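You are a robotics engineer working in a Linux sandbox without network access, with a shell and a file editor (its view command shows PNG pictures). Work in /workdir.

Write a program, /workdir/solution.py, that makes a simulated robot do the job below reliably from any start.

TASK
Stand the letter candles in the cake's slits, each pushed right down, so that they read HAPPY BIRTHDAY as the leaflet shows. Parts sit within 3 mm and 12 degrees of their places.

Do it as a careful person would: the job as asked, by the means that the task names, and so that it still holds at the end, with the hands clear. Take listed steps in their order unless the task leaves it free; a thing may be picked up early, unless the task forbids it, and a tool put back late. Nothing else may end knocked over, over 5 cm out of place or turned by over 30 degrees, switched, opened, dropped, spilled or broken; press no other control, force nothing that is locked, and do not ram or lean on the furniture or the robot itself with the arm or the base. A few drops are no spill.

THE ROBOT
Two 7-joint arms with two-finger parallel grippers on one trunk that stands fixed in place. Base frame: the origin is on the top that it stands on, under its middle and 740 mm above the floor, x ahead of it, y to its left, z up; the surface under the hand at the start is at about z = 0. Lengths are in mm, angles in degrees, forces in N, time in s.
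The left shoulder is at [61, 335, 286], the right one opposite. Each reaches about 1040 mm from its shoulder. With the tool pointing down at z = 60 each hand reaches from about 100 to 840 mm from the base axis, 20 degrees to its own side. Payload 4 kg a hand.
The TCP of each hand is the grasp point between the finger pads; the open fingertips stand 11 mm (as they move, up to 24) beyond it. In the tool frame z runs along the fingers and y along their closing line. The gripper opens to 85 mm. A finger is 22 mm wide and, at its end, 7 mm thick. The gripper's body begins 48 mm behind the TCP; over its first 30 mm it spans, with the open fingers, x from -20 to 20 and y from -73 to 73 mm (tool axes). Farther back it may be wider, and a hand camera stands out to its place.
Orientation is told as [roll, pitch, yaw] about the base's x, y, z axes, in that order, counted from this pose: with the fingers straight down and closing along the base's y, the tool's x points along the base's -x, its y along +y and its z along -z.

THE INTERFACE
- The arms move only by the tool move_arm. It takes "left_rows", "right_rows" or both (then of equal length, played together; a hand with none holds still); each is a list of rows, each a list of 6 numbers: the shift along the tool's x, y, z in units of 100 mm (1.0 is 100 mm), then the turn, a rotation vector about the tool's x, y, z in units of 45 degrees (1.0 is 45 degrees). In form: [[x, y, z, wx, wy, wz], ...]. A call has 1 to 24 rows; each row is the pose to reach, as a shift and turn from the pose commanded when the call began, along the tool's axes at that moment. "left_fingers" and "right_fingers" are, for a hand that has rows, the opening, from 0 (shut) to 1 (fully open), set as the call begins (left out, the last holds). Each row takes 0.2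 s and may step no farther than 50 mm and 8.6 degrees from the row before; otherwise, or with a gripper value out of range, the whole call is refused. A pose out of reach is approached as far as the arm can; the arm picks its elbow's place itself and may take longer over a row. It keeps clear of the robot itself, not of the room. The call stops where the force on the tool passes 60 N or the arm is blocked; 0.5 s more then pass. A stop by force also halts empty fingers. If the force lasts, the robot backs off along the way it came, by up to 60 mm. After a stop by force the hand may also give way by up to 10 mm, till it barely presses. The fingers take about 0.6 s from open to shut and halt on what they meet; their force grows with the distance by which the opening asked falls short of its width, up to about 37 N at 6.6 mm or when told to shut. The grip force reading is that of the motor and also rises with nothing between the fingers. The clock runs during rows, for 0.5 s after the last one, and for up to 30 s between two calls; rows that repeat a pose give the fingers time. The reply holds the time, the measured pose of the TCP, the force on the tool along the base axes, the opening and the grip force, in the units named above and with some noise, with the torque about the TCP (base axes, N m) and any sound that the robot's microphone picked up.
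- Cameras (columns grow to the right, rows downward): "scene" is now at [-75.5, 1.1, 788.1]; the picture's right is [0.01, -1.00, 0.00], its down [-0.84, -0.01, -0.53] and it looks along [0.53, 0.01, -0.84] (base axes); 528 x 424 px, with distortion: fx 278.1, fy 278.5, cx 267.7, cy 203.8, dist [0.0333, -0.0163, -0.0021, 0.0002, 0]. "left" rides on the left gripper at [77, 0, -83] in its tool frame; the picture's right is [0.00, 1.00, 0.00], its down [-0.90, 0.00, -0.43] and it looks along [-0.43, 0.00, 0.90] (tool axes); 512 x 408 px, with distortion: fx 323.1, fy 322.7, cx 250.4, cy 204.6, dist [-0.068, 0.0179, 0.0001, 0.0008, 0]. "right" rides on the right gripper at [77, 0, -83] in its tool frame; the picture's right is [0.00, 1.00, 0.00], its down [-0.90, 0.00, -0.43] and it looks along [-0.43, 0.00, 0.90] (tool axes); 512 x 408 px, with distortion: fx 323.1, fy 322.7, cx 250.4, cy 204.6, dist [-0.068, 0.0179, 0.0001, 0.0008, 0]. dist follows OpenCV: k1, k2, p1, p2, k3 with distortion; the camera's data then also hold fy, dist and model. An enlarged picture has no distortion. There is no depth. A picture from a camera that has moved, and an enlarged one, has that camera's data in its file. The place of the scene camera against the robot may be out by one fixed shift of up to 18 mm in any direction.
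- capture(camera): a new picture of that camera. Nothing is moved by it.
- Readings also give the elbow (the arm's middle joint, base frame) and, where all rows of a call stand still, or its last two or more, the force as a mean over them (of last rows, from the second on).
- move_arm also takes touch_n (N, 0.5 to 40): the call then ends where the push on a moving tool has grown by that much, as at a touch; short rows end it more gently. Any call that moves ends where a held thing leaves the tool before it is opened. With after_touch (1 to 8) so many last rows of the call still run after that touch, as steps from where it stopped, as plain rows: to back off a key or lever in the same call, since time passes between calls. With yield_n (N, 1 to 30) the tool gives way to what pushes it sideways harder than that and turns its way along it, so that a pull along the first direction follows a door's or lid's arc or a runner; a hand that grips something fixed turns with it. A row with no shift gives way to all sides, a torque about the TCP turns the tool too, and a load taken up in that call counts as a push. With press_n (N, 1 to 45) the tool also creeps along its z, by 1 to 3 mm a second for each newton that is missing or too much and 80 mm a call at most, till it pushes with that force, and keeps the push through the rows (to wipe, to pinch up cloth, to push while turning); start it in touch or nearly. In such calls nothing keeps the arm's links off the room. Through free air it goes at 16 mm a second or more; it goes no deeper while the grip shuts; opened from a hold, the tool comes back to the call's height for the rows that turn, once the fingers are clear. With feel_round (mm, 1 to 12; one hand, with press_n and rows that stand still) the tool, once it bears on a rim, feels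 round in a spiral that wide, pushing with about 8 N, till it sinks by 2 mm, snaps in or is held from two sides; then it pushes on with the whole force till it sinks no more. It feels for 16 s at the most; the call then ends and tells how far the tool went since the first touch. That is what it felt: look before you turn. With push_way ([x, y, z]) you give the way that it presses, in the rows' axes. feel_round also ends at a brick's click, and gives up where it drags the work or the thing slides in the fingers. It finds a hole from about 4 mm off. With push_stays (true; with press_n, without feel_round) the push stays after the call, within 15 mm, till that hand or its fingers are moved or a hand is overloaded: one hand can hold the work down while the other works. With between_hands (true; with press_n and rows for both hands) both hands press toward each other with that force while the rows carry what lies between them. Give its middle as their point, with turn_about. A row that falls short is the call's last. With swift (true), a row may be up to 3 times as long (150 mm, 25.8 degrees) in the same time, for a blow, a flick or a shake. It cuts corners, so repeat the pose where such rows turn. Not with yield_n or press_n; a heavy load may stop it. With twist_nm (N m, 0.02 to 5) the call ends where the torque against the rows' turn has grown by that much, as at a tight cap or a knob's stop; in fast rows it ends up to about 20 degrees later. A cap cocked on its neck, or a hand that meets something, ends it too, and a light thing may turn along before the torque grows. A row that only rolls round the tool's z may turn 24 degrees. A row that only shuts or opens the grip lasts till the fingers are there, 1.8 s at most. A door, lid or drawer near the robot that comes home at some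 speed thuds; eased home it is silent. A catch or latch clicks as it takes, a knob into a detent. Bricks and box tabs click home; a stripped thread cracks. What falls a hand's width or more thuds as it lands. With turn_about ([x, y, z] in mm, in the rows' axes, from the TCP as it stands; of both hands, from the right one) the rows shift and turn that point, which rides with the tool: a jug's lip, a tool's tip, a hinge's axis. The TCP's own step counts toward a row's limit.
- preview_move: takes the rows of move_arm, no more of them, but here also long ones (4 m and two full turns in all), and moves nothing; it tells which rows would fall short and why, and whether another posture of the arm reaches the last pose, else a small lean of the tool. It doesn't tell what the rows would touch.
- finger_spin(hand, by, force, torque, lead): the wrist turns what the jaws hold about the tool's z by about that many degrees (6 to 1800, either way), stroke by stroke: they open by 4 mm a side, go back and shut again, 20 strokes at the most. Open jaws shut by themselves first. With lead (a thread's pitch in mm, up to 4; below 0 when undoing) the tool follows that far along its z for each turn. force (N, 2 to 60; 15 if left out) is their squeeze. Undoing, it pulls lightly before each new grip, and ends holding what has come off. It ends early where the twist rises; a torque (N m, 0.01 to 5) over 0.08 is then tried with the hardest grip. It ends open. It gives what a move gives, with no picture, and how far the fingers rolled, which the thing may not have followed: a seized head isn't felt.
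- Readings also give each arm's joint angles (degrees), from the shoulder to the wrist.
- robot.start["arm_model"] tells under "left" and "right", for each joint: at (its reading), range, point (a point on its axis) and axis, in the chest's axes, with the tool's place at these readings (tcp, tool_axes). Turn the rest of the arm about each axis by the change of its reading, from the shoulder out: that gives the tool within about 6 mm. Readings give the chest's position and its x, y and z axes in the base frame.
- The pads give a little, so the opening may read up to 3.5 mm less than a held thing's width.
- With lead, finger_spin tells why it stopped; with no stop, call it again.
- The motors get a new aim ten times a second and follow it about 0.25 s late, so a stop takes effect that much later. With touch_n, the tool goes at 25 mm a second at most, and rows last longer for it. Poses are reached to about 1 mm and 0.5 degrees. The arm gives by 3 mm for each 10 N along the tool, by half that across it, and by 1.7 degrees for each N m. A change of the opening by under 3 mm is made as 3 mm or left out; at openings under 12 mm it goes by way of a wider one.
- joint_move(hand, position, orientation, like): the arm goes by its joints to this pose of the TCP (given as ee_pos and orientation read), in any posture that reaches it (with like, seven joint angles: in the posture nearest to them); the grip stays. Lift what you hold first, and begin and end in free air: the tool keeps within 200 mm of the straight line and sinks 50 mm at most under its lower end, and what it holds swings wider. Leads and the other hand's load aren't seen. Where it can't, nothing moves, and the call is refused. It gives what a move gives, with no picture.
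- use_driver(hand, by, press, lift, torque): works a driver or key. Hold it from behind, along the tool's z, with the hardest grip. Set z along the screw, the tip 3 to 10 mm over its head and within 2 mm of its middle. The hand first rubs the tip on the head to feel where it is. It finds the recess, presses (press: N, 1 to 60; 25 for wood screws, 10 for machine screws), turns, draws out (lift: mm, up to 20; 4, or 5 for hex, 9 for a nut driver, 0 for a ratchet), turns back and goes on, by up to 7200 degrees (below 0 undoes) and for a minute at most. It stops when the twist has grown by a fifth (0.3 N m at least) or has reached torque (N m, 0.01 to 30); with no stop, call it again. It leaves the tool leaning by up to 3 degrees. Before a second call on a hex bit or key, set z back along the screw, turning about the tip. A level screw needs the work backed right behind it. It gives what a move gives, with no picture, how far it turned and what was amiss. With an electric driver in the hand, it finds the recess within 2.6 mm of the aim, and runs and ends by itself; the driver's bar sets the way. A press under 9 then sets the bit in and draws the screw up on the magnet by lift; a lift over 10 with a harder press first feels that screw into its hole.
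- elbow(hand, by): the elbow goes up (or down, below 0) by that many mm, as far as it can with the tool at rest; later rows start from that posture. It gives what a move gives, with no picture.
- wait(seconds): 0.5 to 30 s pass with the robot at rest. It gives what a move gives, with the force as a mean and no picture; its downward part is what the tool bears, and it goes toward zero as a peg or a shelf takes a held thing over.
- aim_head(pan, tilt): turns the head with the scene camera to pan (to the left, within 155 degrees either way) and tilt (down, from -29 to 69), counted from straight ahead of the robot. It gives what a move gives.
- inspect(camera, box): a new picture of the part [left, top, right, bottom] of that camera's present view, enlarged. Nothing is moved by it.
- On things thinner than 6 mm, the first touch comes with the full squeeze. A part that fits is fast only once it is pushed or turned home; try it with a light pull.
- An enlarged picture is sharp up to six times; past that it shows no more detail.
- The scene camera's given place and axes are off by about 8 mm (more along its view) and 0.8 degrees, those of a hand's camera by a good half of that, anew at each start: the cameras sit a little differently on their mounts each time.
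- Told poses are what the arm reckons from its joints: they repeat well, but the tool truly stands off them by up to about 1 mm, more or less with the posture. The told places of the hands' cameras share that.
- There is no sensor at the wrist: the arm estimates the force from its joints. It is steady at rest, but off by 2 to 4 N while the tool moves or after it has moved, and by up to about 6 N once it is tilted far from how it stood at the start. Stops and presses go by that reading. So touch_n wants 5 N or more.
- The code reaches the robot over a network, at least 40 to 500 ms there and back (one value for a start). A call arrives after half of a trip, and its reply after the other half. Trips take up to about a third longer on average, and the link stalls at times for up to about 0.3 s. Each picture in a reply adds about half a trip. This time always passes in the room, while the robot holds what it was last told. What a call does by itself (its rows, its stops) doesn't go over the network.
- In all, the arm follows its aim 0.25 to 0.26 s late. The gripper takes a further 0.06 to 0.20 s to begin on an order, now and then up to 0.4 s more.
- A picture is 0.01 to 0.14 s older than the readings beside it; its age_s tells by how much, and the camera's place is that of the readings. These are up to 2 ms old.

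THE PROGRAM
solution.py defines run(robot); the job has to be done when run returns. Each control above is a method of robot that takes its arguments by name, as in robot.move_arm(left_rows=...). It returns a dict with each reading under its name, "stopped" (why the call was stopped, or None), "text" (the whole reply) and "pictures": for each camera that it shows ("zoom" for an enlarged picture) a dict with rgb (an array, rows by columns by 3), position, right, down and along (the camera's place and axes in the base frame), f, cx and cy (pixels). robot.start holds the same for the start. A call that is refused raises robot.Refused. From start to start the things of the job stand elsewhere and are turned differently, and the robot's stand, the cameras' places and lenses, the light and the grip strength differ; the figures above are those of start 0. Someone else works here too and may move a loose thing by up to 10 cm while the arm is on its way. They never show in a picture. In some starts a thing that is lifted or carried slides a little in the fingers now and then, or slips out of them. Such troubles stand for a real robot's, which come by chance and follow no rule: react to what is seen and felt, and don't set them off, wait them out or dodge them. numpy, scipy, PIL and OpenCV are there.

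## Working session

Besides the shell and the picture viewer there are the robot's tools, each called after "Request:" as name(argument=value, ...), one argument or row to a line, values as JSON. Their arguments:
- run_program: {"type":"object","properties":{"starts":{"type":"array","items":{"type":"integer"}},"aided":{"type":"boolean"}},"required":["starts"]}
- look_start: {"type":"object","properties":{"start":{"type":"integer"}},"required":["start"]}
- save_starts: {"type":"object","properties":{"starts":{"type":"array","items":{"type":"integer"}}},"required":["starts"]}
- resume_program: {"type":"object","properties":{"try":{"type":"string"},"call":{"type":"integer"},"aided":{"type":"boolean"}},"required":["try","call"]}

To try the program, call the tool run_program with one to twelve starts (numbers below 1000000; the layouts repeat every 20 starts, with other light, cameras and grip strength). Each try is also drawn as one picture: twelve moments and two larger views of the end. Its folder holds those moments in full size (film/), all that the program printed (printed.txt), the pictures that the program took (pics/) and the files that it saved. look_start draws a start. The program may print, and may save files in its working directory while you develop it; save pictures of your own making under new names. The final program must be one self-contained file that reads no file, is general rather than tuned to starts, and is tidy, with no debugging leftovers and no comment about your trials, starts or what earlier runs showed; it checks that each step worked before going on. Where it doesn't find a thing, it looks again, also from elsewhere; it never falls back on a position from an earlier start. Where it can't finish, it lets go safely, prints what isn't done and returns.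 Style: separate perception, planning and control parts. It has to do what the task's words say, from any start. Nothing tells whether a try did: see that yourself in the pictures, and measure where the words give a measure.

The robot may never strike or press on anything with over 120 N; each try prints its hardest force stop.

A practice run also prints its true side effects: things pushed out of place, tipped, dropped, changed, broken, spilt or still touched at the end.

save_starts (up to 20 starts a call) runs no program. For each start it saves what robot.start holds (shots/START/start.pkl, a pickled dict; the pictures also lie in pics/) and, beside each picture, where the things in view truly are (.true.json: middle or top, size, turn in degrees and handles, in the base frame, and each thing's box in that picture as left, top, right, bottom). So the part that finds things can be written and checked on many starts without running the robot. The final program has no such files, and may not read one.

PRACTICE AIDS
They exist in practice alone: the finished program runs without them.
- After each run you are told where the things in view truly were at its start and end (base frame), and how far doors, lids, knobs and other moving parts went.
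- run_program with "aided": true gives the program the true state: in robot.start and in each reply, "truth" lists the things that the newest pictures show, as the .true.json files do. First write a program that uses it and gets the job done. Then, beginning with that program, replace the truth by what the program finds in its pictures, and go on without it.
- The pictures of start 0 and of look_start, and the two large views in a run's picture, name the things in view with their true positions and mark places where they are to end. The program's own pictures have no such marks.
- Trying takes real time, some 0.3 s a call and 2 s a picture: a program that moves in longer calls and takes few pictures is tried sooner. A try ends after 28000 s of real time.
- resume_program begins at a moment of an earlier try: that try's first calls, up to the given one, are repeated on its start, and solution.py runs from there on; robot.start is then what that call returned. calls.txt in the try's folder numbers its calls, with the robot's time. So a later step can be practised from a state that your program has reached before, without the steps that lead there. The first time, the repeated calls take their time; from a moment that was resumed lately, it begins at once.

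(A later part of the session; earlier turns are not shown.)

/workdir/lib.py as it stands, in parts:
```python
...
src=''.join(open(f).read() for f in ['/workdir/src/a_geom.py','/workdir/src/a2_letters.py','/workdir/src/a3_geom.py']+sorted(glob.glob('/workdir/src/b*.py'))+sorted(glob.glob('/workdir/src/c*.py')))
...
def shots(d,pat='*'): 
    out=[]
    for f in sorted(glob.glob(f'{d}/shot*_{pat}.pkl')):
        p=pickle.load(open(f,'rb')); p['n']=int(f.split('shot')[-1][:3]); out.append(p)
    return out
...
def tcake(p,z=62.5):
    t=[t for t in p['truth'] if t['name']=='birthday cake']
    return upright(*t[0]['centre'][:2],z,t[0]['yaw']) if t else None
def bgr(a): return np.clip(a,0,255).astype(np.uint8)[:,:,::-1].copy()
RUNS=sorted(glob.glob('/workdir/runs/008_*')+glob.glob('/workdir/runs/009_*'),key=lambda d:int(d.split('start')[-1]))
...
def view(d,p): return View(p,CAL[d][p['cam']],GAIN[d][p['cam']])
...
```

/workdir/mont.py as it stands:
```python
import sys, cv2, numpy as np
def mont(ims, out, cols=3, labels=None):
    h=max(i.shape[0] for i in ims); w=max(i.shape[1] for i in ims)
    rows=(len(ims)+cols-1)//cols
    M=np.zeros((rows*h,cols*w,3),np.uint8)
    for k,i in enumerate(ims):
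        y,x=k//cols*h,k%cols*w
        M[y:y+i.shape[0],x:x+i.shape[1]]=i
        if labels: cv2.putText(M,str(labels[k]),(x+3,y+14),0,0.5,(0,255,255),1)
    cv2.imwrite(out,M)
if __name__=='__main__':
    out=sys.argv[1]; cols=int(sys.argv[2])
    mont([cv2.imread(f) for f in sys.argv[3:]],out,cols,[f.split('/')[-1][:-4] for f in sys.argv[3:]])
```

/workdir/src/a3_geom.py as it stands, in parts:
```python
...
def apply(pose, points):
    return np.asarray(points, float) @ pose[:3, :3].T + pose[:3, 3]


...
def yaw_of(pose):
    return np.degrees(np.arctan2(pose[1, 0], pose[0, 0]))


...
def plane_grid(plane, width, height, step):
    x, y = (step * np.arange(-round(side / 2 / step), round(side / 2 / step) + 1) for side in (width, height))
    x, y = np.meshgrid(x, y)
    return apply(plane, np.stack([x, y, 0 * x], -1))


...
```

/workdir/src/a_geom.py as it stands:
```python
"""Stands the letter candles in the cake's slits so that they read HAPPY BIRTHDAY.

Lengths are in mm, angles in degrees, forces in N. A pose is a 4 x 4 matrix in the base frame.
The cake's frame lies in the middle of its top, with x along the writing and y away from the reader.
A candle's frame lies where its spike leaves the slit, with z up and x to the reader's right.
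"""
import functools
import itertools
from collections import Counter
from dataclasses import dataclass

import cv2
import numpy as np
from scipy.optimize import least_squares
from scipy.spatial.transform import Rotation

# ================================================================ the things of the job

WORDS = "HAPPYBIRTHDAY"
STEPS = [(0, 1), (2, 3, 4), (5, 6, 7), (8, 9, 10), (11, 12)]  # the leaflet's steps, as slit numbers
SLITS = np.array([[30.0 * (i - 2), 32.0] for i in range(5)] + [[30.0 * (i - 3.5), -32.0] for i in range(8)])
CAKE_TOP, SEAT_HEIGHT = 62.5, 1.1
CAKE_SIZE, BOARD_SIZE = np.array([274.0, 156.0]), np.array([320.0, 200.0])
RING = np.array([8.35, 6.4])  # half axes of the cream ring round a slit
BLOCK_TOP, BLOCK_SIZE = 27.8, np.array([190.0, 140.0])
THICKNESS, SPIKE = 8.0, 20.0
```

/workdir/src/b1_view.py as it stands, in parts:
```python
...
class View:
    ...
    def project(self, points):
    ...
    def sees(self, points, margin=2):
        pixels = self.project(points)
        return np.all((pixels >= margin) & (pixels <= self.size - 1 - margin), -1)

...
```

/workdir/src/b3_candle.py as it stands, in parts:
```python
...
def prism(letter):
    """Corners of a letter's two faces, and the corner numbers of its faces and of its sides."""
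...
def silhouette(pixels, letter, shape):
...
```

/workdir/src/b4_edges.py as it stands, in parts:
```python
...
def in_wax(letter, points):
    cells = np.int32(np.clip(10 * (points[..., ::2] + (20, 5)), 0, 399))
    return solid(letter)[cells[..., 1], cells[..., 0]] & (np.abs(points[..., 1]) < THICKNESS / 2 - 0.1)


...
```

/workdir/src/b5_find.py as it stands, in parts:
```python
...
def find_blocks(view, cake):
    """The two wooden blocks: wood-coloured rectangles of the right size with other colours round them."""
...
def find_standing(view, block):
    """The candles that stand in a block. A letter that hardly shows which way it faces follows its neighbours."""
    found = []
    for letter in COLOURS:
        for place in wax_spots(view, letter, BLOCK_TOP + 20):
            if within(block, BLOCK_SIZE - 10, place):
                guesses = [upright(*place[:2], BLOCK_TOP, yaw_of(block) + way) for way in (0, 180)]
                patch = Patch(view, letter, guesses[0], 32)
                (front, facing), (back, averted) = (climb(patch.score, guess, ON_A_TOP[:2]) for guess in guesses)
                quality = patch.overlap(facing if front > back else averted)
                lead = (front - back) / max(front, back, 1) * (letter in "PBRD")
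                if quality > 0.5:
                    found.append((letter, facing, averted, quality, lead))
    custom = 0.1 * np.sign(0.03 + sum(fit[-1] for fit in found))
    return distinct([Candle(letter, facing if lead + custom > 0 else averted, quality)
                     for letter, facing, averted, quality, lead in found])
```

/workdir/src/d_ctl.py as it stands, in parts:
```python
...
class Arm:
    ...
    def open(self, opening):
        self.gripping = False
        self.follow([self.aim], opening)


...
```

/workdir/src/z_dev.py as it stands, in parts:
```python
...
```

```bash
spy('find_standing', lambda r, *a: ' '.join(f"{c.letter}{c.quality:.2f}{P(c.pose)}" for c in r))
spy('fit_standing', lambda r, v, c, s: f"{r.letter} q={r.quality:.2f} {P(r.pose)} moved {untwist(inverse(c.pose) @ r.pose)[[0, 1, 5]]}")
spy('read_slit', lambda r, v, c, k: r and f"{k} {r.letter} q={r.quality:.2f} h={r.pose[2,3] - 63.6:.1f}")
spy('measure_slide', lambda r, L, a, b: f"{L} {r[0]} like {r[1]:.2f} {true_in_hand(b[1], L)}")
spy('plan_move', lambda r, *a: r and f"===== {r.slit} {r.candle.letter} {r.hand} side {np.sign(r.grip[0,0]):.0f} lean {np.degrees(np.arcsin(r.grip[2,0])) * -1:.0f}")
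_who = lambda: __import__('sys')._getframe(3).f_code.co_name
spy('refine_cake', lambda r, v, c, *a: _who() == 'deliver' and f"{P(r[0])} moved {untwist(inverse(c) @ r[0])[[0, 1, 5]]} {r[1]}")
spy('fit_in_slit', lambda r, v, L, s: _who() == 'deliver' and f"{L} q={r.quality:.2f} h={r.pose[2,3] - 63.6:.1f}")
_lower = Job.lower_into
def lower(self, arm, seat, grip):
    r = _lower(self, arm, seat, grip); log("   lowered to", untwist(inverse(seat) @ arm.pose @ inverse(grip))); return r
Job.lower_into = lower
_print = print
def print(*a, **k):
    if 'file' not in k: _print("PRINT", *a, file=LOG, flush=True)
    _print(*a, **k) if 'file' in k else _print(DEV['n'], *a, **k)
E
cat > build.sh <<'E'
#!/bin/bash
cd /workdir
cat src/a_geom.py src/a2_letters.py src/a3_geom.py src/b*.py src/c*.py src/d*.py src/e*.py > solution.py
for extra in "$@"; do cat src/$extra.py >> solution.py; done
python -c "import ast;ast.parse(open('/workdir/solution.py').read())" && wc -l solution.py && awk 'length>120' src/[a-e]*.py | head
E
chmod +x build.sh; ./build.sh z_dev
sed -i "s#'/workdir/src/a2_letters.py'\]#'/workdir/src/a2_letters.py','/workdir/src/a3_geom.py']#; s#+\['/workdir/src/c_plan.py'\]#+sorted(glob.glob('/workdir/src/c*.py'))#" lib.py
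cat >> lib.py <<'E'
def load(f):
    p=pickle.load(open(f,'rb')); v=View.__new__(View); v.__dict__.update(p['view']); v.rgb=np.float32(v.rgb); v.meta=p; v.name=f; return v
def views(d,pat='*'): return [load(f) for f in sorted(glob.glob(f'{d}/v*_{pat}.pkl'))]
E
cat > t19.py <<'E'
from lib import *
import time
for d in RUNS:
    t0=time.time(); P=shots(d,'zoom'); T=[]
    for p in P+shots(d,'A?')+shots(d,'B?'):
        for L,c in tcandles(p):
            if c[2,3]<40 and all(gap(c,u[1])[0]>10 for u in T): T.append((L,c))
    p=shots(d,'zoomfull')[0]; cake=tcake(p); B=find_blocks(view(d,p),cake); F=[]
    for b in B:
        V=[view(d,p) for p in shots(d,'block')+P]; g=plane_grid(b,170,120,10)
        v=max(V,key=lambda v:v.sees(g).mean()); F+=find_standing(v,b)
    e=[min((gap(u,c.pose) for L,u in T if L==c.letter)) for c in F]
    t1=time.time(); slits=[None]*13; act=None; out=[]
    while m:=plan_move(cake,slits,F,act,Counter()):
        F.remove(m.candle); slits[m.slit]=Candle('',0,0); act=m.hand
        s=sum(best_swivel(m.hand,x@m.grip)[0] for x in (m.candle.pose,seat_pose(cake,m.slit)))
        out.append(f"{m.candle.letter}{m.hand[0]}{-np.degrees(np.arcsin(m.grip[2,0])):.0f}/{s:.0f}")
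    print(d[-7:],len(e),np.max(e,0),round(t1-t0,1),round(time.time()-t1,1),*out)
E
python t19.py
```

```text
1150 solution.py
        way = points[:, None] + (rays / np.linalg.norm(rays, axis=1)[:, None])[:, None] * np.arange(0.5, 36, 0.5)[:, None]
_start2 13 [1.89 2.  ] 1.1 1.5 Hl-0/0 Al10/0 Pl-0/0 Yl-0/0 Pr-0/0 Ir5/0 Rr-5/0 Br-5/0 Dr-0/0 Hr-5/0 Tr15/3 Ar-0/0 Yr5/4
_start3 13 [2.85 1.  ] 1.1 2.1 Ar15/1 Hr15/2 Yr15/0 Pr-15/3 Pr10/1 Rr5/1 Il-5/0 Br-25/6 Dl-5/0 Tl-20/1 Hl-35/3 Yl-30/2 Al-35/5
_start4 13 [2.18 2.  ] 1.2 1.4 Ar-0/0 Hl-0/0 Pl-0/0 Yl-0/0 Pr-0/0 Ir-0/0 Rr10/0 Br-5/0 Dr-0/0 Tr-5/0 Hr-10/0 Yr-10/1 Ar-5/0
_start5 13 [  1.47 179.  ] 1.2 2.1 Hl15/1 Al-10/1 Pl-5/0 Pl15/3 Yl-5/4 Il-5/1 Rl15/4 Br-30/4 Dr-25/2 Tr-30/2 Hl-30/4 Yl-25/2 Ar-20/4
_start6 13 [2.15 2.  ] 1.2 1.4 Hl-0/0 Ar-0/0 Pr-0/0 Yr-5/0 Pl-0/0 Rl-0/0 Bl-15/1 Ir5/0 Dr-0/0 Tr15/1 Hl-10/0 Yl-5/0 Al-15/4
_start7 13 [1.81 1.  ] 1.2 1.8 Hl-5/1 Al-20/0 Yl-0/0 Pl5/1 Pl-5/0 Rl5/0 Il-10/0 Br-10/1 Dr-5/1 Hr-10/1 Tr-25/2 Ar-5/0 Yl-15/0
start28 13 [1.47 2.  ] 1.3 2.1 Ar10/1 Hr-5/0 Yr-5/0 Pr-5/0 Pl-5/0 Rl10/0 Ir15/2 Br-15/1 Dl-15/0 Tl-25/6 Hr-10/6 Ar-0/2 Yr-35/10
start29 13 [0.89 1.  ] 1.2 1.6 Ar5/0 Hr-5/0 Pr-0/0 Yr-5/0 Pr-5/0 Ir-0/1 Rr-5/0 Br-10/0 Dr-5/0 Tr15/2 Hr-10/1 Ar-5/0 Yl-10/0
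start30 13 [1.24 1.  ] 1.2 2.2 Ar15/0 Hr-5/0 Yr-0/0 Pr-5/0 Pr15/4 Rr-5/0 Br-15/1 Ir15/3 Dl-15/0 Tl-25/2 Hr-5/10 Ar5/6 Yl-30/4
start31 13 [2.11 2.  ] 1.2 1.7 Hl-0/0 Al5/0 Pl-0/0 Yl-5/0 Pr5/1 Ir-0/0 Rr5/0 Br-5/0 Dr5/0 Hr-5/0 Tl-15/2 Ar-5/0 Yr15/6
start32 13 [3.24 2.  ] 1.1 1.8 Ar5/0 Hl-5/0 Yl-0/0 Pl5/0 Pl-5/0 Rl-0/0 Il-15/0 Br-10/0 Dr10/1 Hr-10/1 Tl-20/2 Al15/3 Yl-5/3
start33 13 [2.17 2.  ] 1.3 2.1 Al-10/1 Hl-15/3 Yl15/0 Pl-5/0 Pl-25/4 Il-5/0 Rl15/2 Br-25/3 Dl-5/0 Tl-15/1 Hr-25/7 Ar-15/3 Yl-25/2
start34 13 [1.8 2. ] 1.2 1.7 Hl-0/0 Al5/0 Pl-0/0 Yl-0/0 Pr-0/0 Ir5/0 Rr5/0 Br15/0 Dr-0/0 Hr15/0 Tl-5/0 Ar-0/0 Yr15/4
start36 13 [1.61 1.  ] 1.2 1.5 Hl-0/0 Al15/1 Pl-0/0 Yl-0/0 Pl-5/0 Rl-0/0 Il-10/0 Bl15/3 Tl-5/0 Dl-5/0 Hl-15/3 Yl-5/0 Ar-0/0
```

```bash
cd /workdir && cat > t20.py <<'E'
from lib import *
exec(src.replace("    custom = 0.1","    print([(f[0],round(f[3],2),round(f[4],2)) for f in found if f[0] in 'PBRD' and f[3]>0.6],end=' ')\n    custom = 0.1"))
for d in RUNS:
    P=shots(d,'zoom')
    p=shots(d,'zoomfull')[0]; cake=tcake(p); B=find_blocks(view(d,p),cake); F=[]
    for b in B:
        V=[view(d,p) for p in shots(d,'block')+P]; g=plane_grid(b,170,120,10)
        v=max(V,key=lambda v:v.sees(g).mean()); F+=find_standing(v,b)
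    print(d[-7:],[(c.letter,round(c.quality,2)) for c in F if yaw_of(c.pose)>0])
E
python t20.py
```

```text
[('P', 0.95, 0.29), ('B', 0.92, 0.08), ('R', 0.94, 0.14)] [('P', 0.96, 0.3), ('D', 0.77, 0.55)] _start2 []
[('P', 0.97, 0.31), ('B', 0.85, 0.03), ('R', 0.93, 0.14)] [('P', 0.95, 0.25), ('D', 0.94, 0.28)] _start3 []
[('P', 0.96, 0.31), ('B', 0.93, 0.08), ('R', 0.94, 0.14)] [('P', 0.95, 0.27), ('D', 0.85, 0.48)] _start4 []
[('P', 0.94, 0.26), ('B', 0.81, -0.01), ('R', 0.93, 0.12)] [('P', 0.67, -0.12), ('D', 0.93, 0.28)] _start5 [('P', 0.67)]
[('P', 0.94, 0.26), ('B', 0.82, -0.02), ('R', 0.9, 0.11)] [('P', 0.95, 0.3), ('D', 0.8, 0.41)] _start6 []
[('P', 0.96, 0.3), ('B', 0.92, 0.07), ('R', 0.94, 0.14)] [('P', 0.93, 0.23), ('D', 0.83, 0.39)] _start7 []
[('P', 0.95, 0.27), ('B', 0.94, 0.09), ('R', 0.93, 0.14)] [('P', 0.96, 0.27), ('D', 0.73, 0.46)] start28 []
[('P', 0.96, 0.28), ('B', 0.9, 0.06), ('R', 0.92, 0.14)] [('P', 0.93, 0.26), ('D', 0.76, 0.62)] start29 []
[('P', 0.93, 0.22), ('B', 0.87, 0.03), ('R', 0.89, 0.11)] [('P', 0.94, 0.26), ('D', 0.76, 0.5)] start30 []
[('P', 0.95, 0.28), ('B', 0.91, 0.07), ('R', 0.92, 0.14)] [('P', 0.97, 0.31), ('D', 0.77, 0.53)] start31 []
[('P', 0.96, 0.31), ('B', 0.92, 0.08), ('R', 0.94, 0.14)] [('P', 0.93, 0.24), ('D', 0.83, 0.33)] start32 []
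[('P', 0.93, 0.24), ('B', 0.83, 0.01), ('R', 0.93, 0.12)] [('P', 0.91, 0.21), ('D', 0.92, 0.3)] start33 []
[('P', 0.95, 0.29), ('B', 0.93, 0.08), ('R', 0.95, 0.15)] [('P', 0.92, 0.25), ('D', 0.77, 0.52)] start34 []
[('P', 0.96, 0.31), ('B', 0.92, 0.08), ('R', 0.95, 0.15)] [('P', 0.95, 0.29), ('D', 0.96, 0.34)] start36 []
```

```bash
cd /workdir && cat > t21.py <<'E'
from lib import *
d=[d for d in RUNS if d.endswith('t5')][0]
P=shots(d,'zoom'); p=shots(d,'zoomfull')[0]; cake=tcake(p); B=find_blocks(view(d,p),cake); ims=[]
for b in B:
    V=[view(d,p) for p in shots(d,'block')+P]; g=plane_grid(b,170,120,10)
    v=max(V,key=lambda v:v.sees(g).mean()); im=bgr(v.rgb)
    for c in find_standing(v,b):
        m=silhouette(v.project(apply(c.pose,prism(c.letter)[0])),c.letter,v.rgb.shape[:2]); cv2.drawContours(im,cv2.findContours(m,cv2.RETR_LIST,cv2.CHAIN_APPROX_NONE)[0],-1,(255,255,0))
    ims.append(cv2.resize(im,None,fx=1.6,fy=1.6))
mont(ims,'my/a.png',2)
E
python t21.py
```

```text
(no output)
```

View /workdir/my/a.png

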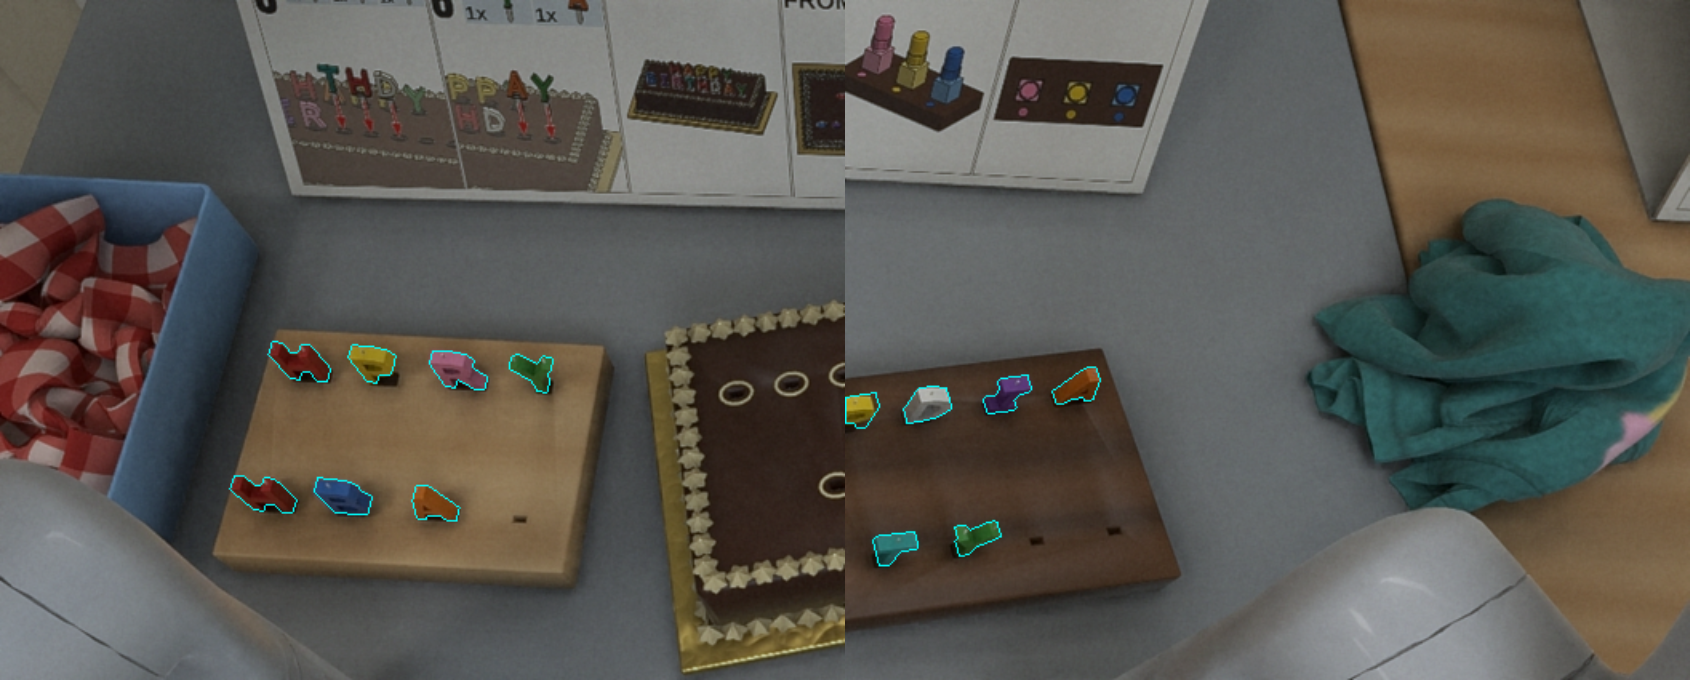

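```bash
cd /workdir && python - <<'E'
def sub(f,a,b):
    s=open(f).read(); assert a in s,(f,a); open(f,'w').write(s.replace(a,b,1))
sub('src/b5_find.py',"                if quality > 0.5:\n","                if quality > 0.5 and view.sees(apply(facing, prism(letter)[0])).all():\n")
sub('src/b4_edges.py','''        way = points[:, None] + (rays / np.linalg.norm(rays, axis=1)[:, None])[:, None] * np.arange(0.5, 36, 0.5)[:, None]
        keep = ~np.any(in_wax(letter, way), 1)
''','''        rays /= np.linalg.norm(rays, axis=1)[:, None]
        keep = ~np.any(in_wax(letter, points[:, None] + rays[:, None] * np.arange(0.5, 36, 0.5)[:, None]), 1)
''')
E
./build.sh z_dev
```

```text
1150 solution.py
```

Request:
run_program(
  starts=[3,28],
  aided=true,
)

```text
start 3: the program ran to its end; ended at 1052 s after 565 calls; force stops 0; side effects: none; picture: runs/010_start3/film.png
truly, at the start (base frame, mm): birthday cake middle [273.0, 23.0, 34.0], turned 73.0 degrees; red letter candle middle [283.0, 393.0, 34.0], turned -89.0 degrees; yellow letter candle middle [283.0, 349.0, 34.0], turned -89.0 degrees; pink letter candle middle [284.0, 304.0, 34.0], turned -89.0 degrees; red letter candle middle [203.0, 391.0, 34.0], turned -89.0 degrees; blue letter candle middle [203.0, 347.0, 34.0], turned -89.0 degrees; orange letter candle middle [204.0, 303.0, 34.0], turned -89.0 degrees; yellow letter candle middle [259.0, -223.0, 34.0], turned -77.0 degrees; white letter candle middle [269.0, -266.0, 34.0], turned -77.0 degrees; orange letter candle middle [290.0, -352.0, 34.0], turned -77.0 degrees; teal letter candle middle [181.0, -242.0, 34.0], turned -77.0 degrees; green letter candle middle [192.0, -285.0, 34.0], turned -77.0 degrees; icing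 leaflet middle [537.0, -203.0, 133.0], turned -90.0 degrees; candle leaflet middle [534.0, 261.0, 133.0], turned -89.0 degrees; light switch rocker middle [634.0, 420.0, 453.0], turned to 7.0 degrees (shut -7.0, open 7.0); beech candle block middle [244.0, 326.0, 14.0], turned -89.0 degrees
truly, at the end (base frame, mm): birthday cake middle [273.0, 22.0, 34.0], turned 73.0 degrees; red letter candle middle [225.0, -26.0, 70.0], turned 73.0 degrees; yellow letter candle middle [251.0, 60.0, 70.0], turned 73.0 degrees; pink letter candle middle [291.0, -30.0, 70.0], turned 73.0 degrees; green letter candle middle [260.0, 89.0, 70.0], turned 73.0 degrees; red letter candle middle [308.0, 27.0, 70.0], turned 73.0 degrees; blue letter candle middle [273.0, -87.0, 70.0], turned 73.0 degrees; orange letter candle middle [204.0, 301.0, 34.0], turned -90.0 degrees; yellow letter candle middle [242.0, 32.0, 70.0], turned 74.0 degrees; white letter candle middle [317.0, 56.0, 70.0], turned 73.0 degrees; purple letter candle middle [282.0, -58.0, 70.0], turned 73.0 degrees; orange letter candle middle [234.0, 3.0, 70.0], turned 73.0 degrees; teal letter candle middle [299.0, -1.0, 70.0], turned 74.0 degrees; teal t-shirt middle [329.0, -605.0, 35.0], its own corners (two of the hem, then the upper outer ends) [[410.0, -609.0, 2.0], [334.0, -628.0, 1.0], [313.0, -507.0, 1.0], [390.0, -678.0, 3.0]], the middle of its top edge [237.0, -552.0, 2.0], 17% lying open; red tea towel middle [267.0, 546.0, 23.0], its own corners [[150.0, 616.0, 35.0], [175.0, 464.0, 53.0], [369.0, 474.0, 39.0], [386.0, 611.0, 16.0]], 21% lying open; blue washing tub middle [268.0, 542.0, 33.0], turned -90.0 degrees
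truly, parts that move: light switch rocker turns from -7 (shut) to 7 (open) degrees: 7 at the start, 7 to 7 on the way, 7 at the end
80 Looking again: the H didn't enter its slit.
95 Looking again: the H didn't enter its slit.
110 Looking again: the H didn't enter its slit.
358 Looking again: joint_move was refused: it found no way there; nothing moved.
380 Looking again: the cake is not to be seen.
402 Looking again: the cake is not to be seen.
424 Looking again: the cake is not to be seen.
446 Looking again: the cake is not to be seen.
468 Looking again: the cake is not to be seen.
490 Looking again: the cake is not to be seen.
512 Looking again: the cake is not to be seen.
534 Looking again: the cake is not to be seen.
556 Looking again: the cake is not to be seen.
565 Not done: A (slit 12).

start 28: the program ran to its end; ended at 423 s after 300 calls; force stops 0; side effects: none; picture: runs/010_start28/film.png
truly, at the start (base frame, mm): birthday cake middle [256.0, -73.0, 34.0], turned -73.0 degrees; red letter candle middle [288.0, 293.0, 34.0], turned -90.0 degrees; yellow letter candle middle [288.0, 249.0, 34.0], turned -90.0 degrees; pink letter candle middle [288.0, 205.0, 34.0], turned -90.0 degrees; green letter candle middle [288.0, 161.0, 34.0], turned -90.0 degrees; red letter candle middle [208.0, 293.0, 34.0], turned -90.0 degrees; blue letter candle middle [208.0, 249.0, 34.0], turned -90.0 degrees; orange letter candle middle [208.0, 205.0, 34.0], turned -90.0 degrees; yellow letter candle middle [265.0, -319.0, 34.0], turned -87.0 degrees; white letter candle middle [268.0, -364.0, 34.0], turned -87.0 degrees; purple letter candle middle [270.0, -407.0, 34.0], turned -87.0 degrees; orange letter candle middle [273.0, -451.0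, 34.0], turned -87.0 degrees; teal letter candle middle [185.0, -324.0, 34.0], turned -87.0 degrees; green letter candle middle [188.0, -368.0, 34.0], turned -87.0 degrees; candle leaflet middle [517.0, 145.0, 133.0], turned -91.0 degrees; icing leaflet middle [537.0, -303.0, 133.0], turned -90.0 degrees
truly, at the end (base frame, mm): birthday cake middle [256.0, -73.0, 34.0], turned -73.0 degrees; red letter candle middle [269.0, -6.0, 70.0], turned -73.0 degrees; yellow letter candle middle [287.0, -64.0, 70.0], turned -73.0 degrees; pink letter candle middle [212.0, -40.0, 70.0], turned -73.0 degrees; green letter candle middle [305.0, -121.0, 70.0], turned -74.0 degrees; red letter candle middle [230.0, -97.0, 70.0], turned -73.0 degrees; blue letter candle middle [195.0, 17.0, 70.0], turned -73.0 degrees; orange letter candle middle [248.0, -154.0, 70.0], turned -72.0 degrees; yellow letter candle middle [295.0, -92.0, 70.0], turned -73.0 degrees; white letter candle middle [239.0, -126.0, 70.0], turned -73.0 degrees; purple letter candle middle [204.0, -11.0, 70.0], turned -73.0 degrees; orange letter candle middle [278.0, -35.0, 70.0], turned -73.0 degrees; teal letter candle middle [221.0, -68.0, 70.0], turned -73.0 degrees; green letter candle middle [257.0, -183.0, 70.0], turned -73.0 degrees; teal t-shirt middle [329.0, -705.0, 35.0], its own corners (two of the hem, then the upper outer ends) [[410.0, -710.0, 2.0], [334.0, -728.0, 1.0], [313.0, -607.0, 1.0], [390.0, -778.0, 3.0]], the middle of its top edge [237.0, -653.0, 2.0], 17% lying open; red tea towel middle [267.0, 446.0, 23.0], its own corners [[150.0, 516.0, 35.0], [175.0, 364.0, 53.0], [369.0, 374.0, 39.0], [386.0, 511.0, 16.0]], 21% lying open
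300 All candles are seated: HAPPY BIRTHDAY.
```

```bash
cd /workdir && grep -v "^[0-9]* \(joint_move\)" runs/010_start3/log.txt | sed -n '10,95p' | cut -c1-230
```

```text
   @22 find_cake (272.8,21.2,69.1 y73.2) [24 24 24 24 24  5 24 24 24 24 24 24 24]
   @22 find_cake (273.0,21.6,68.4 y73.2) [24 24 24 24 24  0 20 24 24 24 24 24 24]
   @22 find_cake (273.6,22.7,69.0 y73.2) [24 24 24 24 24 24 24 24 24 24 24 24  0]
   @22 calibrate [ 0.8 -2.4  6.2 -0.2 -0.3 -0.1] (272.4,22.4,62.5 y73.3) 0.09
28 move_arm right t=58.8 [319.6, 47.5, 229.8] [0.1, 0.0, -39.9] J[54, 24, -1, 90, 1, 65, 84] F[-2.0, -0.7, -2.8] g=25.9 
31 move_arm right t=65.6 [221.3, 38.9, 190.1] [-0.1, -0.1, -129.9] J[66, 20, 0, 105, 0, 55, -16] F[0.3, 1.4, -2.7] g=25.9 
34 move_arm right t=68.0 [298.1, -25.1, 169.9] [-0.1, -0.1, -130.0] J[53, 20, 2, 110, -1, 50, -1] F[-1.6, 1.2, -1.0] g=25.9 
36 move_arm right t=69.0 [297.7, -25.4, 179.9] [-0.1, 0.0, -129.9] J[53, 19, 2, 109, -1, 52, -1] F[-0.8, 1.3, -1.8] g=25.9 
38 move_arm right t=75.5 [256.8, 35.0, 199.5] [0.1, -0.1, 139.9] J[62, 21, 1, 102, 0, 57, -101] F[1.5, 0.5, -1.3] g=25.9 
   @39 find_cake (270.1,22.3,64.5 y73.1) [24 24 24 24 24 24 24 24 24 24 24 24 24]
   @39 find_cake (272.3,23.6,65.0 y73.1) [24 24 24 24 24 24 24 24 24 24 24 13  0]
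   @39 find_cake (272.3,24.3,64.5 y73.1) [24 24 24 24 24 14 24 24 24 24 24 10  0]
   @39 find_cake (274.2,21.8,64.5 y73.1) [24 24 24 24 24 24 24 24 24 24 24 24 24]
   @39 calibrate [ 1.7  0.3  2.9 -0.  -0.1 -0.3] (272.2,22.0,62.5 y73.4) 0.11
   @43 find_cake (275.0,30.2,66.1 y73.6) [24 24 24 24 24 24 24 24 24 24 24 24 24]
   @43 calibrate [13.  -4.3  1.3 -0.6 -0.3  0.2] (272.2,22.0,62.5 y73.4) 0.04
   @45 find_cake (272.2,22.0,62.5 y73.4) [24 24 24 24 24 24 24 24 24 24 24 24 24]
   @46 find_blocks (238.6,325.0,27.8 y-88.0) (233.8,-292.0,27.8 y-76.0)
   @47 find_standing P0.96(282.4,347.7,27.8 y-88.0) A0.94(202.5,301.9,27.8 y-88.0) R0.92(282.7,303.6,27.8 y-88.0) Y0.89(283.8,259.6,27.8 y-88.0) H0.87(281.0,391.5,27.8 y-88.0) H0.87(201.2,390.3,27.8 y-88.0) B0.82(203.3,346.4,27.8 
   @48 find_standing T0.96(181.0,-242.7,27.8 y-76.0) Y0.96(191.1,-285.6,27.8 y-76.0) P0.95(259.0,-224.2,27.8 y-76.0) I0.94(279.2,-309.9,27.8 y-76.0) A0.92(290.3,-353.3,27.8 y-76.0) D0.89(269.1,-267.2,27.8 y-76.0)
   @48 plan_move ===== 1 A right side 1 lean 15
   @50 fit_standing A q=0.96 (288.8,-350.8,27.8 y-76.5) moved [-2.8 -0.9 -0.5]
51 move_arm right t=95.7 [288.8, -354.0, 99.1] [0.1, -15.1, 103.6] J[-27, 19, -6, 136, -18, 35, -39] F[1.0, -0.3, -0.4] g=25.9 
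   @52 fit_standing A q=0.94 (288.0,-350.5,27.8 y-76.0) moved [-0.5 -0.6  0.5]
53 move_arm right t=98.0 [288.2, -353.7, 60.7] [0.1, -15.0, 104.1] J[-28, 27, -7, 138, -21, 25, -35] F[1.1, 0.7, -0.9] g=25.9 
54 move_arm right t=99.2 [288.2, -353.7, 60.6] [0.0, -15.0, 104.1] J[-28, 27, -7, 138, -21, 25, -35] F[0.7, 0.6, -0.2] g=7.9 
56 move_arm right t=100.9 [288.4, -353.9, 180.6] [0.0, -15.0, 104.1] J[-25, 7, -3, 129, -14, 54, -44] F[0.5, -0.3, -0.2] g=7.9 
   @58 refine_cake (272.2,22.0,62.5 y73.3) moved [-0.   0.1 -0.1] [21 24 24 24 17 24 24 24 24 24 24  0  0]
59 move_arm right t=106.8 [233.6, 5.7, 131.5] [-0.1, -14.9, -106.6] J[63, 32, -2, 100, 4, 62, 6] F[-0.1, 1.5, -0.4] g=7.9 
   @60 refine_cake (272.5,21.5,62.5 y73.4) moved [-0.3 -0.4  0.1] [ 6 24 24 24  0 24 24 24 24 24 17  0  0]
   @61 measure_slide A [ 0.   0.  -0.6] like 0.90 true [1.3 0.  0.1]
62 move_arm right t=109.8 [234.2, 4.5, 96.0] [-0.1, -14.9, -106.6] J[63, 36, -2, 102, 4, 57, 6] F[-2.1, -0.9, 1.8] g=7.9 
   lowered to [-0.4 -0.1 -1.   0.1 -0.1 -0. ]
63 move_arm right t=110.8 [234.2, 4.5, 95.8] [-0.1, -14.9, -106.6] J[63, 36, -2, 102, 4, 57, 6] F[-1.9, -0.9, -1.3] g=22.3 
64 move_arm right t=111.6 [233.8, 5.0, 133.3] [-0.1, -14.8, -106.6] J[62, 32, -2, 100, 4, 63, 6] F[-0.4, 1.6, -1.7] g=22.3 
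   @65 fit_in_slit A q=0.83 h=0.5
   @65 plan_move ===== 0 H right side 1 lean 15
66 move_arm right t=112.6 [234.0, 5.2, 180.2] [-0.1, -14.7, -106.6] J[62, 28, -3, 97, 4, 70, 7] F[-1.4, 0.3, -1.1] g=22.3 
   @68 fit_standing H q=0.91 (282.3,392.0,27.8 y-89.0) moved [-0.5  1.2 -1. ]
69 move_arm right t=122.4 [282.7, 388.4, 98.5] [0.2, -15.1, 90.8] J[78, 63, 23, 43, -29, 63, -148] F[1.0, 0.0, 2.7] g=26.4 
   @70 fit_standing H q=0.89 (282.2,390.8,27.8 y-89.0) moved [ 1.3 -0.1  0. ]
71 move_arm right t=124.7 [282.4, 387.2, 61.3] [0.2, -15.1, 90.9] J[78, 65, 22, 46, -30, 59, -147] F[-0.7, 3.7, -0.8] g=26.4 
72 move_arm right t=125.8 [282.5, 387.2, 61.1] [0.1, -15.1, 90.9] J[78, 65, 22, 46, -30, 59, -147] F[-0.6, 3.9, -0.7] g=7.9 
74 move_arm right t=127.7 [282.3, 386.8, 180.2] [0.0, -14.9, 90.9] J[77, 60, 24, 35, -27, 74, -151] F[1.4, -0.4, -0.8] g=7.9 
   @76 refine_cake (272.3,21.9,62.5 y73.4) moved [ 0.  -0.1  0. ] [22 12 24 17  0 24 24 24 24 24  0  0  0]
77 move_arm right t=137.6 [225.2, -23.5, 132.1] [-0.1, -15.1, -106.4] J[62, 29, -2, 106, 4, 60, 7] F[-2.6, 0.2, -1.5] g=7.9 
   @78 refine_cake (272.3,22.1,62.5 y73.4) moved [0.1 0.  0. ] [17  7 24  0  0 24 24 24 24 17  0  0  0]
   @79 measure_slide H [3.6 0.  1.8] like 0.55 true [-0.1  0.1 -1. ]
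80 move_arm right t=139.9 [224.7, -26.8, 117.2] [-0.1, -15.2, -106.4] J[62, 30, -2, 107, 4, 57, 7] F[-1.3, 3.1, -1.8] g=7.9 stopped in row 7 (right hand): the force on the tool changed by as much as was asked; the commanded pose n
   lowered to [-0.5 -0.3 22.1  0.1  0.1  0.2]
PRINT Looking again: the H didn't enter its slit.
81 move_arm right t=140.9 [223.9, -26.4, 180.6] [-0.1, -15.0, -106.4] J[62, 24, -2, 103, 4, 68, 8] F[-0.5, 1.7, -1.9] g=7.9 
   @85 find_cake (272.3,22.0,62.5 y73.4) [24  7 24 24 24 24 24 24 24 24 24 24 24]
   @85 read_slit 1 A q=0.90 h=0.5
   @86 find_blocks (238.6,325.0,27.8 y-88.0) (233.8,-292.0,27.8 y-76.0)
   @87 find_standing P0.96(282.3,347.9,27.8 y-88.0) A0.94(202.5,301.7,27.8 y-88.0) R0.92(282.4,303.6,27.8 y-88.0) Y0.89(283.7,259.7,27.8 y-88.0) H0.87(200.9,390.0,27.8 y-88.0) B0.82(203.0,346.4,27.8 y-88.0)
   @88 find_standing T0.96(180.5,-242.1,27.8 y-76.0) Y0.95(190.4,-285.2,27.8 y-76.0) P0.94(258.5,-224.1,27.8 y-76.0) I0.94(278.3,-309.8,27.8 y-76.0) D0.88(268.5,-267.2,27.8 y-76.0)
   @91 refine_cake (272.2,21.9,62.5 y73.4) moved [-0.2  0.1 -0.1] [22 12 24 17  0 24 24 24 24 24  0  0  0]
92 move_arm right t=158.3 [225.8, -23.5, 131.6] [0.2, -15.1, -106.6] J[62, 29, -2, 106, 4, 60, 6] F[-0.1, 1.3, -0.9] g=7.9 
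   @93 refine_cake (272.5,22.0,62.5 y73.4) moved [ 0.2 -0.3 -0. ] [17 10 24  0  0 24 24 24 24 17  0  0  0]
   @94 measure_slide H [3.6 0.  2.1] like 0.54 true [-0.3  0.8 -0.5]
95 move_arm right t=160.5 [224.5, -26.3, 117.0] [0.2, -15.1, -106.6] J[62, 30, -2, 107, 4, 57, 6] F[-0.3, 0.5, -0.5] g=7.9 stopped in row 6 (right hand): the force on the tool changed by as much as was asked; the commanded pose no
   lowered to [ 0.   0.  22.2 -0.2 -0.   0.1]
PRINT Looking again: the H didn't enter its slit.
96 move_arm right t=161.5 [223.9, -26.5, 180.4] [0.1, -15.0, -106.6] J[62, 24, -3, 103, 4, 68, 7] F[-1.0, -0.9, -2.9] g=7.9 
   @100 find_cake (272.2,22.0,62.5 y73.4) [24  7 24 24 24 24 24 24 24 24 24 24 24]
   @100 read_slit 1 A q=0.90 h=0.2
   @101 find_blocks (238.6,325.0,27.8 y-88.0) (233.8,-292.0,27.8 y-76.0)
   @102 find_standing P0.96(282.3,348.0,27.8 y-88.0) A0.95(202.6,301.8,27.8 y-88.0) R0.92(282.4,303.6,27.8 y-88.0) Y0.89(283.7,259.6,27.8 y-88.0) H0.87(200.9,390.2,27.8 y-88.0) B0.83(203.0,346.4,27.8 y-88.0)
   @103 find_standing T0.96(180.5,-242.1,27.8 y-76.0) Y0.95(190.5,-285.3,27.8 y-76.0) P0.95(258.5,-224.1,27.8 y-76.0) I0.94(278.4,-310.0,27.8 y-76.0) D0.89(268.5,-267.1,27.8 y-76.0)
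   @106 refine_cake (271.9,22.0,62.5 y73.4) moved [-0.1  0.3 -0. ] [22 12 24 17  0 24 24 24 24 24  0  0  0]
107 move_arm right t=179.1 [225.0, -23.6, 131.9] [0.0, -15.0, -106.6] J[62, 29, -3, 106, 4, 60, 6] F[0.9, -0.3, -1.3] g=7.9 
   @108 refine_cake (272.4,22.1,62.5 y73.4) moved [ 0.3 -0.4 -0. ] [17  9 24  0  0 24 24 24 24 17  0  0  0]
   @109 measure_slide H [4.5 0.  2.7] like 0.57 true [-1.  -0.3 -0.8]
110 move_arm right t=181.2 [224.5, -27.0, 117.3] [0.0, -15.0, -106.6] J[63, 30, -1, 108, 4, 57, 7] F[-0.7, 3.1, -0.9] g=7.9 stopped in row 6 (right hand): the force on the tool changed by as much as was asked; the commanded pose n
   lowered to [ 0.2 -0.1 23.1  0.  -0.1  0. ]
PRINT Looking again: the H didn't enter its slit.
111 move_arm right t=182.2 [224.3, -27.2, 180.3] [0.0, -15.1, -106.6] J[62, 24, -2, 103, 3, 68, 8] F[-1.3, 2.3, -0.3] g=7.9 
   @115 find_cake (272.2,22.0,62.3 y73.4) [24  7 24 24 24 24 24 24 24 24 24 24 24]
   @115 read_slit 1 A q=0.90 h=0.2
   @116 find_blocks (238.6,325.0,27.8 y-88.0) (233.8,-292.0,27.8 y-76.0)
   @117 find_standing P0.96(282.1,347.7,27.8 y-88.0) A0.94(202.5,301.8,27.8 y-88.0) R0.93(282.4,303.6,27.8 y-88.0) Y0.89(283.7,259.9,27.8 y-88.0) H0.87(200.9,390.1,27.8 y-88.0) B0.83(203.0,346.4,27.8 y-88.0)
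   @118 find_standing T0.96(180.6,-242.1,27.8 y-76.0) Y0.95(190.4,-285.3,27.8 y-76.0) P0.94(258.5,-224.1,27.8 y-76.0) I0.94(278.3,-309.8,27.8 y-76.0) D0.86(268.5,-267.1,27.8 y-76.0)
122 move_arm right t=206.4 [282.3, 387.1, 96.5] [0.1, -15.1, 91.1] J[78, 63, 22, 44, -29, 63, -148] F[0.8, 0.2, 1.1] g=7.9 
   @123 measure_slide H [-1.8  0.  -1.5] like 0.56 true [-2.3 -0.1 -0.4]
124 move_arm right t=209.3 [282.6, 385.1, 61.1] [0.1, -15.0, 91.0] J[78, 65, 21, 47, -29, 58, -146] F[-0.6, 0.6, -1.1] g=7.9 
```

```bash
cd /workdir && grep -h "measure_slide\|lowered" runs/010_start3/log.txt runs/010_start28/log.txt| cut -c1-130 | paste - - | sed 's/  */ /g'; grep -n -B12 -A22 "was refused" runs/010_start3/log.txt | cut -c1-200
```

```text
 @61 measure_slide A [ 0. 0. -0.6] like 0.90 true [1.3 0. 0.1]	 lowered to [-0.4 -0.1 -1. 0.1 -0.1 -0. ]
 @79 measure_slide H [3.6 0. 1.8] like 0.55 true [-0.1 0.1 -1. ]	 lowered to [-0.5 -0.3 22.1 0.1 0.1 0.2]
 @94 measure_slide H [3.6 0. 2.1] like 0.54 true [-0.3 0.8 -0.5]	 lowered to [ 0. 0. 22.2 -0.2 -0. 0.1]
 @109 measure_slide H [4.5 0. 2.7] like 0.57 true [-1. -0.3 -0.8]	 lowered to [ 0.2 -0.1 23.1 0. -0.1 0. ]
 @123 measure_slide H [-1.8 0. -1.5] like 0.56 true [-2.3 -0.1 -0.4]	 lowered to [ 0.4 0.3 -1.5 -0.1 -0.1 0. ]
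 @148 measure_slide H [-1.2 0. 0.6] like 0.89 true [-0.3 -0.7 0.6]	 lowered to [-0.7 -0. -0.4 0. -0.1 0. ]
 @166 measure_slide P [-0.6 0. 0.3] like 0.82 true [-0.4 -1.1 0.2]	 lowered to [ 0. 0.3 -0.7 -0.1 -0.1 0.1]
 @184 measure_slide Y [-0.6 0. 0.3] like 0.87 true [ 0.8 -0.7 0.5]	 lowered to [ 0.6 0.3 0.2 -0.1 -0. 0. ]
 @204 measure_slide P [-0.9 0. -0.3] like 0.95 true [-1.2 -0.9 0.3]	 lowered to [-0.5 -0. -0.7 -0. 0.1 0. ]
 @222 measure_slide I [-0.3 0. -0.3] like 0.82 true [ 0.6 -0.3 -0.3]	 lowered to [-0.2 -0.2 -0.2 -0.1 -0. 0.1]
 @240 measure_slide R [-0.3 0. 0. ] like 0.89 true [-0.1 -0.3 -1.3]	 lowered to [ 0.7 -0.1 0.2 0.1 -0. -0.1]
 @263 measure_slide B [ 0.3 0. -0.9] like 0.85 true [ 0.4 -0.5 0.2]	 lowered to [ 1. 0.3 -1.2 -0.2 0. -0.1]
 @285 measure_slide D [-0.6 0. 0. ] like 0.69 true [-0.2 -0.8 -0.1]	 lowered to [ 0. 0.1 -1. -0.1 0. -0.3]
 @304 measure_slide T [-1.2 0. -0.3] like 0.65 true [-0.3 -0.1 0.2]	 lowered to [-0.4 -0. -0.7 0. -0.1 0.1]
 @324 measure_slide H [-0.9 0. -0.3] like 0.66 true [-1.7 -0.7 -0.9]	 lowered to [-0.3 -0.2 -0.4 0.1 0. -0.1]
 @344 measure_slide Y [-0.6 0. 1.2] like 0.76 true [-0.5 0.2 -0.2]	 lowered to [-0.3 -0.5 -0.1 -0.1 -0.2 -0. ]
 @560 measure_slide A [ 0.9 0. -0.3] like 0.92 true [ 0.7 0.5 -0.4]	 lowered to [ 0.4 0.1 -0.3 0. 0.2 -0.2]
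 @59 measure_slide A [-0.6 0. -0.6] like 0.94 true [ 1.1 -0. -0.3]	 lowered to [ 0.2 0.5 -1.1 -0.2 0. 0.1]
 @77 measure_slide H [-0.3 0. 0. ] like 0.93 true [ 0.5 -0.8 0.4]	 lowered to [ 0.1 -0.2 -0.4 -0. 0. 0. ]
 @95 measure_slide Y [ 0.3 0. -1.5] like 0.87 true [ 0.4 -0.7 0.1]	 lowered to [ 0.8 -0.1 3. 0.1 -0.2 0.2]
 @113 measure_slide P [0.3 0. 0.3] like 0.82 true [ 0.6 -0.4 1.4]	 lowered to [ 0.6 0.5 -0.5 -0.1 0. -0.1]
 @135 measure_slide P [0.3 0. 0.3] like 0.91 true [ 1.2 0.3 -0.2]	 lowered to [ 0.2 0.2 0.3 0.1 -0. -0. ]
 @153 measure_slide R [0. 0. 0.3] like 0.84 true [0.7 0.1 0. ]	 lowered to [ 0.2 0.1 -0.5 -0.1 0. -0. ]
 @173 measure_slide I [-0.3 0. 0. ] like 0.91 true [ 0.7 -0.1 0.2]	 lowered to [-0. 0.2 0.5 -0. 0.1 0.1]
 @191 measure_slide B [-0.6 0. 0.3] like 0.66 true [ 0. 0.1 -0.1]	 lowered to [ 0.2 -0.2 -0.9 0.2 -0. -0. ]
 @213 measure_slide D [-1.5 0. -4.5] like 0.73 true [ 0.3 0.4 -0.5]	 lowered to [-1.2 0.5 -1.9 0.1 0.3 0.2]
 @231 measure_slide T [0. 0. 0.] like 0.94 true [ 0.7 0.1 -0. ]	 lowered to [-0.4 0.3 -0.8 0.2 -0.1 -0.2]
 @253 measure_slide H [-0.3 0. 0.9] like 0.94 true [0.4 0. 1.4]	 lowered to [0.2 0.2 0.2 0.2 0. 0. ]
 @271 measure_slide A [ 0.6 0. -0.3] like 0.92 true [ 0.3 -0.3 0.9]	 lowered to [ 0.5 0. -1. 0.1 -0.2 0.2]
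 @290 measure_slide Y [ 0. 0. -0.6] like 0.90 true [ 0.3 -0.8 0.2]	 lowered to [-0.5 0.3 -1. -0.2 0. 0.1]
365-346 move_arm left t=606.4 [331.9, 108.6, 93.4] [0.1, 25.3, -106.7] J[58, 35, 3, 111, 22, 53, -145] F[-2.0, -1.5, -2.4] g=22.3 
366-347 move_arm left t=607.2 [331.8, 108.8, 132.4] [0.2, 25.1, -106.7] J[58, 30, 3, 109, 21, 59, -143] F[-2.0, -2.0, -1.3] g=22.3 
367-   @348 fit_in_slit Y q=0.79 h=1.5
368-   @348 plan_move ===== 11 A left side -1 lean -35
369-349 move_arm left t=608.2 [331.4, 109.0, 180.3] [0.2, 24.7, -106.7] J[58, 25, 2, 106, 20, 66, -139] F[-1.8, -0.5, -2.9] g=22.3 
370-350 joint_move left t=610.9 [205.2, 209.4, 180.0] [0.0, 34.9, -87.9] J[98, 24, 46, 124, 4, 68, -145] F[-2.4, -3.3, -2.1] g=22.3 
371-   @351 fit_standing A q=0.96 (203.1,300.9,27.8 y-89.0) moved [-0.5  0.9 -1. ]
372-352 move_arm left t=612.3 [203.2, 294.0, 98.3] [0.0, 35.1, -88.8] J[87, 33, 44, 142, 4, 40, -138] F[-3.2, -1.1, -1.3] g=26.4 
373-   @353 fit_standing A q=0.96 (203.6,301.2,27.8 y-89.5) moved [-0.3  0.5 -0.5]
374-354 move_arm left t=614.6 [203.5, 293.8, 59.6] [0.2, 35.2, -89.4] J[83, 41, 38, 143, -1, 30, -136] F[-4.0, -0.5, -0.6] g=26.4 
375-355 move_arm left t=615.8 [203.5, 293.7, 59.7] [0.2, 35.1, -89.4] J[83, 40, 38, 143, -1, 30, -136] F[-4.3, -0.8, -0.5] g=7.9 
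376-357 move_arm left t=617.5 [203.4, 293.8, 180.8] [0.1, 35.1, -89.4] J[99, 16, 53, 136, 13, 60, -144] F[-2.8, -0.4, -2.4] g=7.9 
377:PRINT Looking again: joint_move was refused: it found no way there; nothing moved.
378-359 joint_move left t=630.5 [225.1, 624.8, 230.1] [0.1, 0.0, -179.8] J[-60, 9, 1, 112, 0, 59, 61] F[-1.7, 1.1, -1.4] g=7.9 
379-   @361 find_cake (324.2,322.6,67.5 y91.0) [0 0 0 0 0 0 0 0 0 0 0 0 0]
380-362 joint_move left t=635.2 [329.9, 299.8, 329.7] [0.2, 0.0, -179.8] J[6, -5, 0, 107, 0, 78, -6] F[-1.5, -0.4, -1.8] g=7.9 
381-   @364 find_cake (185.2,-171.1,65.5 y168.0) [0 0 0 0 0 0 0 0 0 0 0 0 0]
382-365 joint_move left t=638.7 [330.5, -0.1, 329.9] [0.1, -0.1, -179.8] J[50, 16, -1, 83, 0, 81, -51] F[-2.2, -1.8, -1.8] g=7.9 
383-   @367 find_cake (519.0,37.8,65.5 y90.0) [0 0 0 0 0 0 0 0 0 0 0 0 0]
384-368 joint_move left t=648.2 [329.7, 300.2, 329.9] [0.2, 0.0, 60.2] J[7, -5, 0, 107, 0, 78, 114] F[-1.6, -1.4, -2.1] g=7.9 
385-   @370 find_cake (111.3,125.7,69.5 y116.0) [0 0 0 0 0 0 0 0 0 0 0 0 0]
386-371 joint_move left t=652.5 [225.1, 625.1, 229.4] [0.2, -0.1, -179.8] J[-61, 10, 0, 111, 0, 59, 61] F[-2.6, -1.0, -0.7] g=7.9 
387-372 joint_move right t=656.6 [330.4, -299.7, 330.0] [0.0, 0.0, -179.9] J[6, -5, 0, 107, 0, 78, -6] F[0.8, -0.2, -0.8] g=21.6 
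388-   @374 find_cake (219.5,137.9,63.5 y-2.0) [0 0 0 0 0 0 0 0 0 0 0 0 0]
389-375 joint_move right t=660.1 [329.6, 0.5, 330.0] [0.2, -0.1, -179.9] J[49, 16, -3, 83, 1, 81, -51] F[-1.2, 2.5, -2.4] g=21.6 
390-   @377 find_cake (505.4,367.3,65.5 y33.0) [0 0 0 0 0 0 0 0 0 0 0 0 0]
391-378 joint_move right t=669.6 [330.1, -299.2, 329.9] [0.0, 0.1, -60.0] J[7, -5, 1, 107, 0, 78, 114] F[-1.0, 0.2, -0.1] g=21.6 
392-   @380 find_cake (294.6,-48.6,65.5 y0.0) [0 0 0 0 0 0 0 0 0 0 0 0 0]
393-PRINT Looking again: the cake is not to be seen.
394-381 joint_move right t=673.9 [225.1, -625.1, 230.3] [0.0, -0.2, 179.8] J[-61, 9, 0, 111, 0, 59, 60] F[-1.2, 0.3, -0.8] g=21.6 
395-   @383 find_cake (324.2,322.6,67.5 y-89.0) [0 0 0 0 0 0 0 0 0 0 0 0 0]
396-384 joint_move left t=678.5 [329.6, 299.5, 329.6] [0.1, 0.0, -180.0] J[6, -5, 0, 107, 0, 78, -6] F[-1.8, 0.8, -0.7] g=7.9 
397-   @386 find_cake (163.0,-193.7,69.5 y164.0) [0 0 0 0 0 0 0 0 0 0 0 0 0]
398-387 joint_move left t=682.0 [330.2, -0.5, 329.9] [0.0, -0.1, -180.0] J[50, 16, -1, 83, 0, 81, -51] F[-2.0, 1.2, -2.5] g=7.9 
399-   @389 find_cake (575.2,-96.2,67.5 y-2.0) [0 0 0 0 0 0 0 0 0 0 0 0 0]
```

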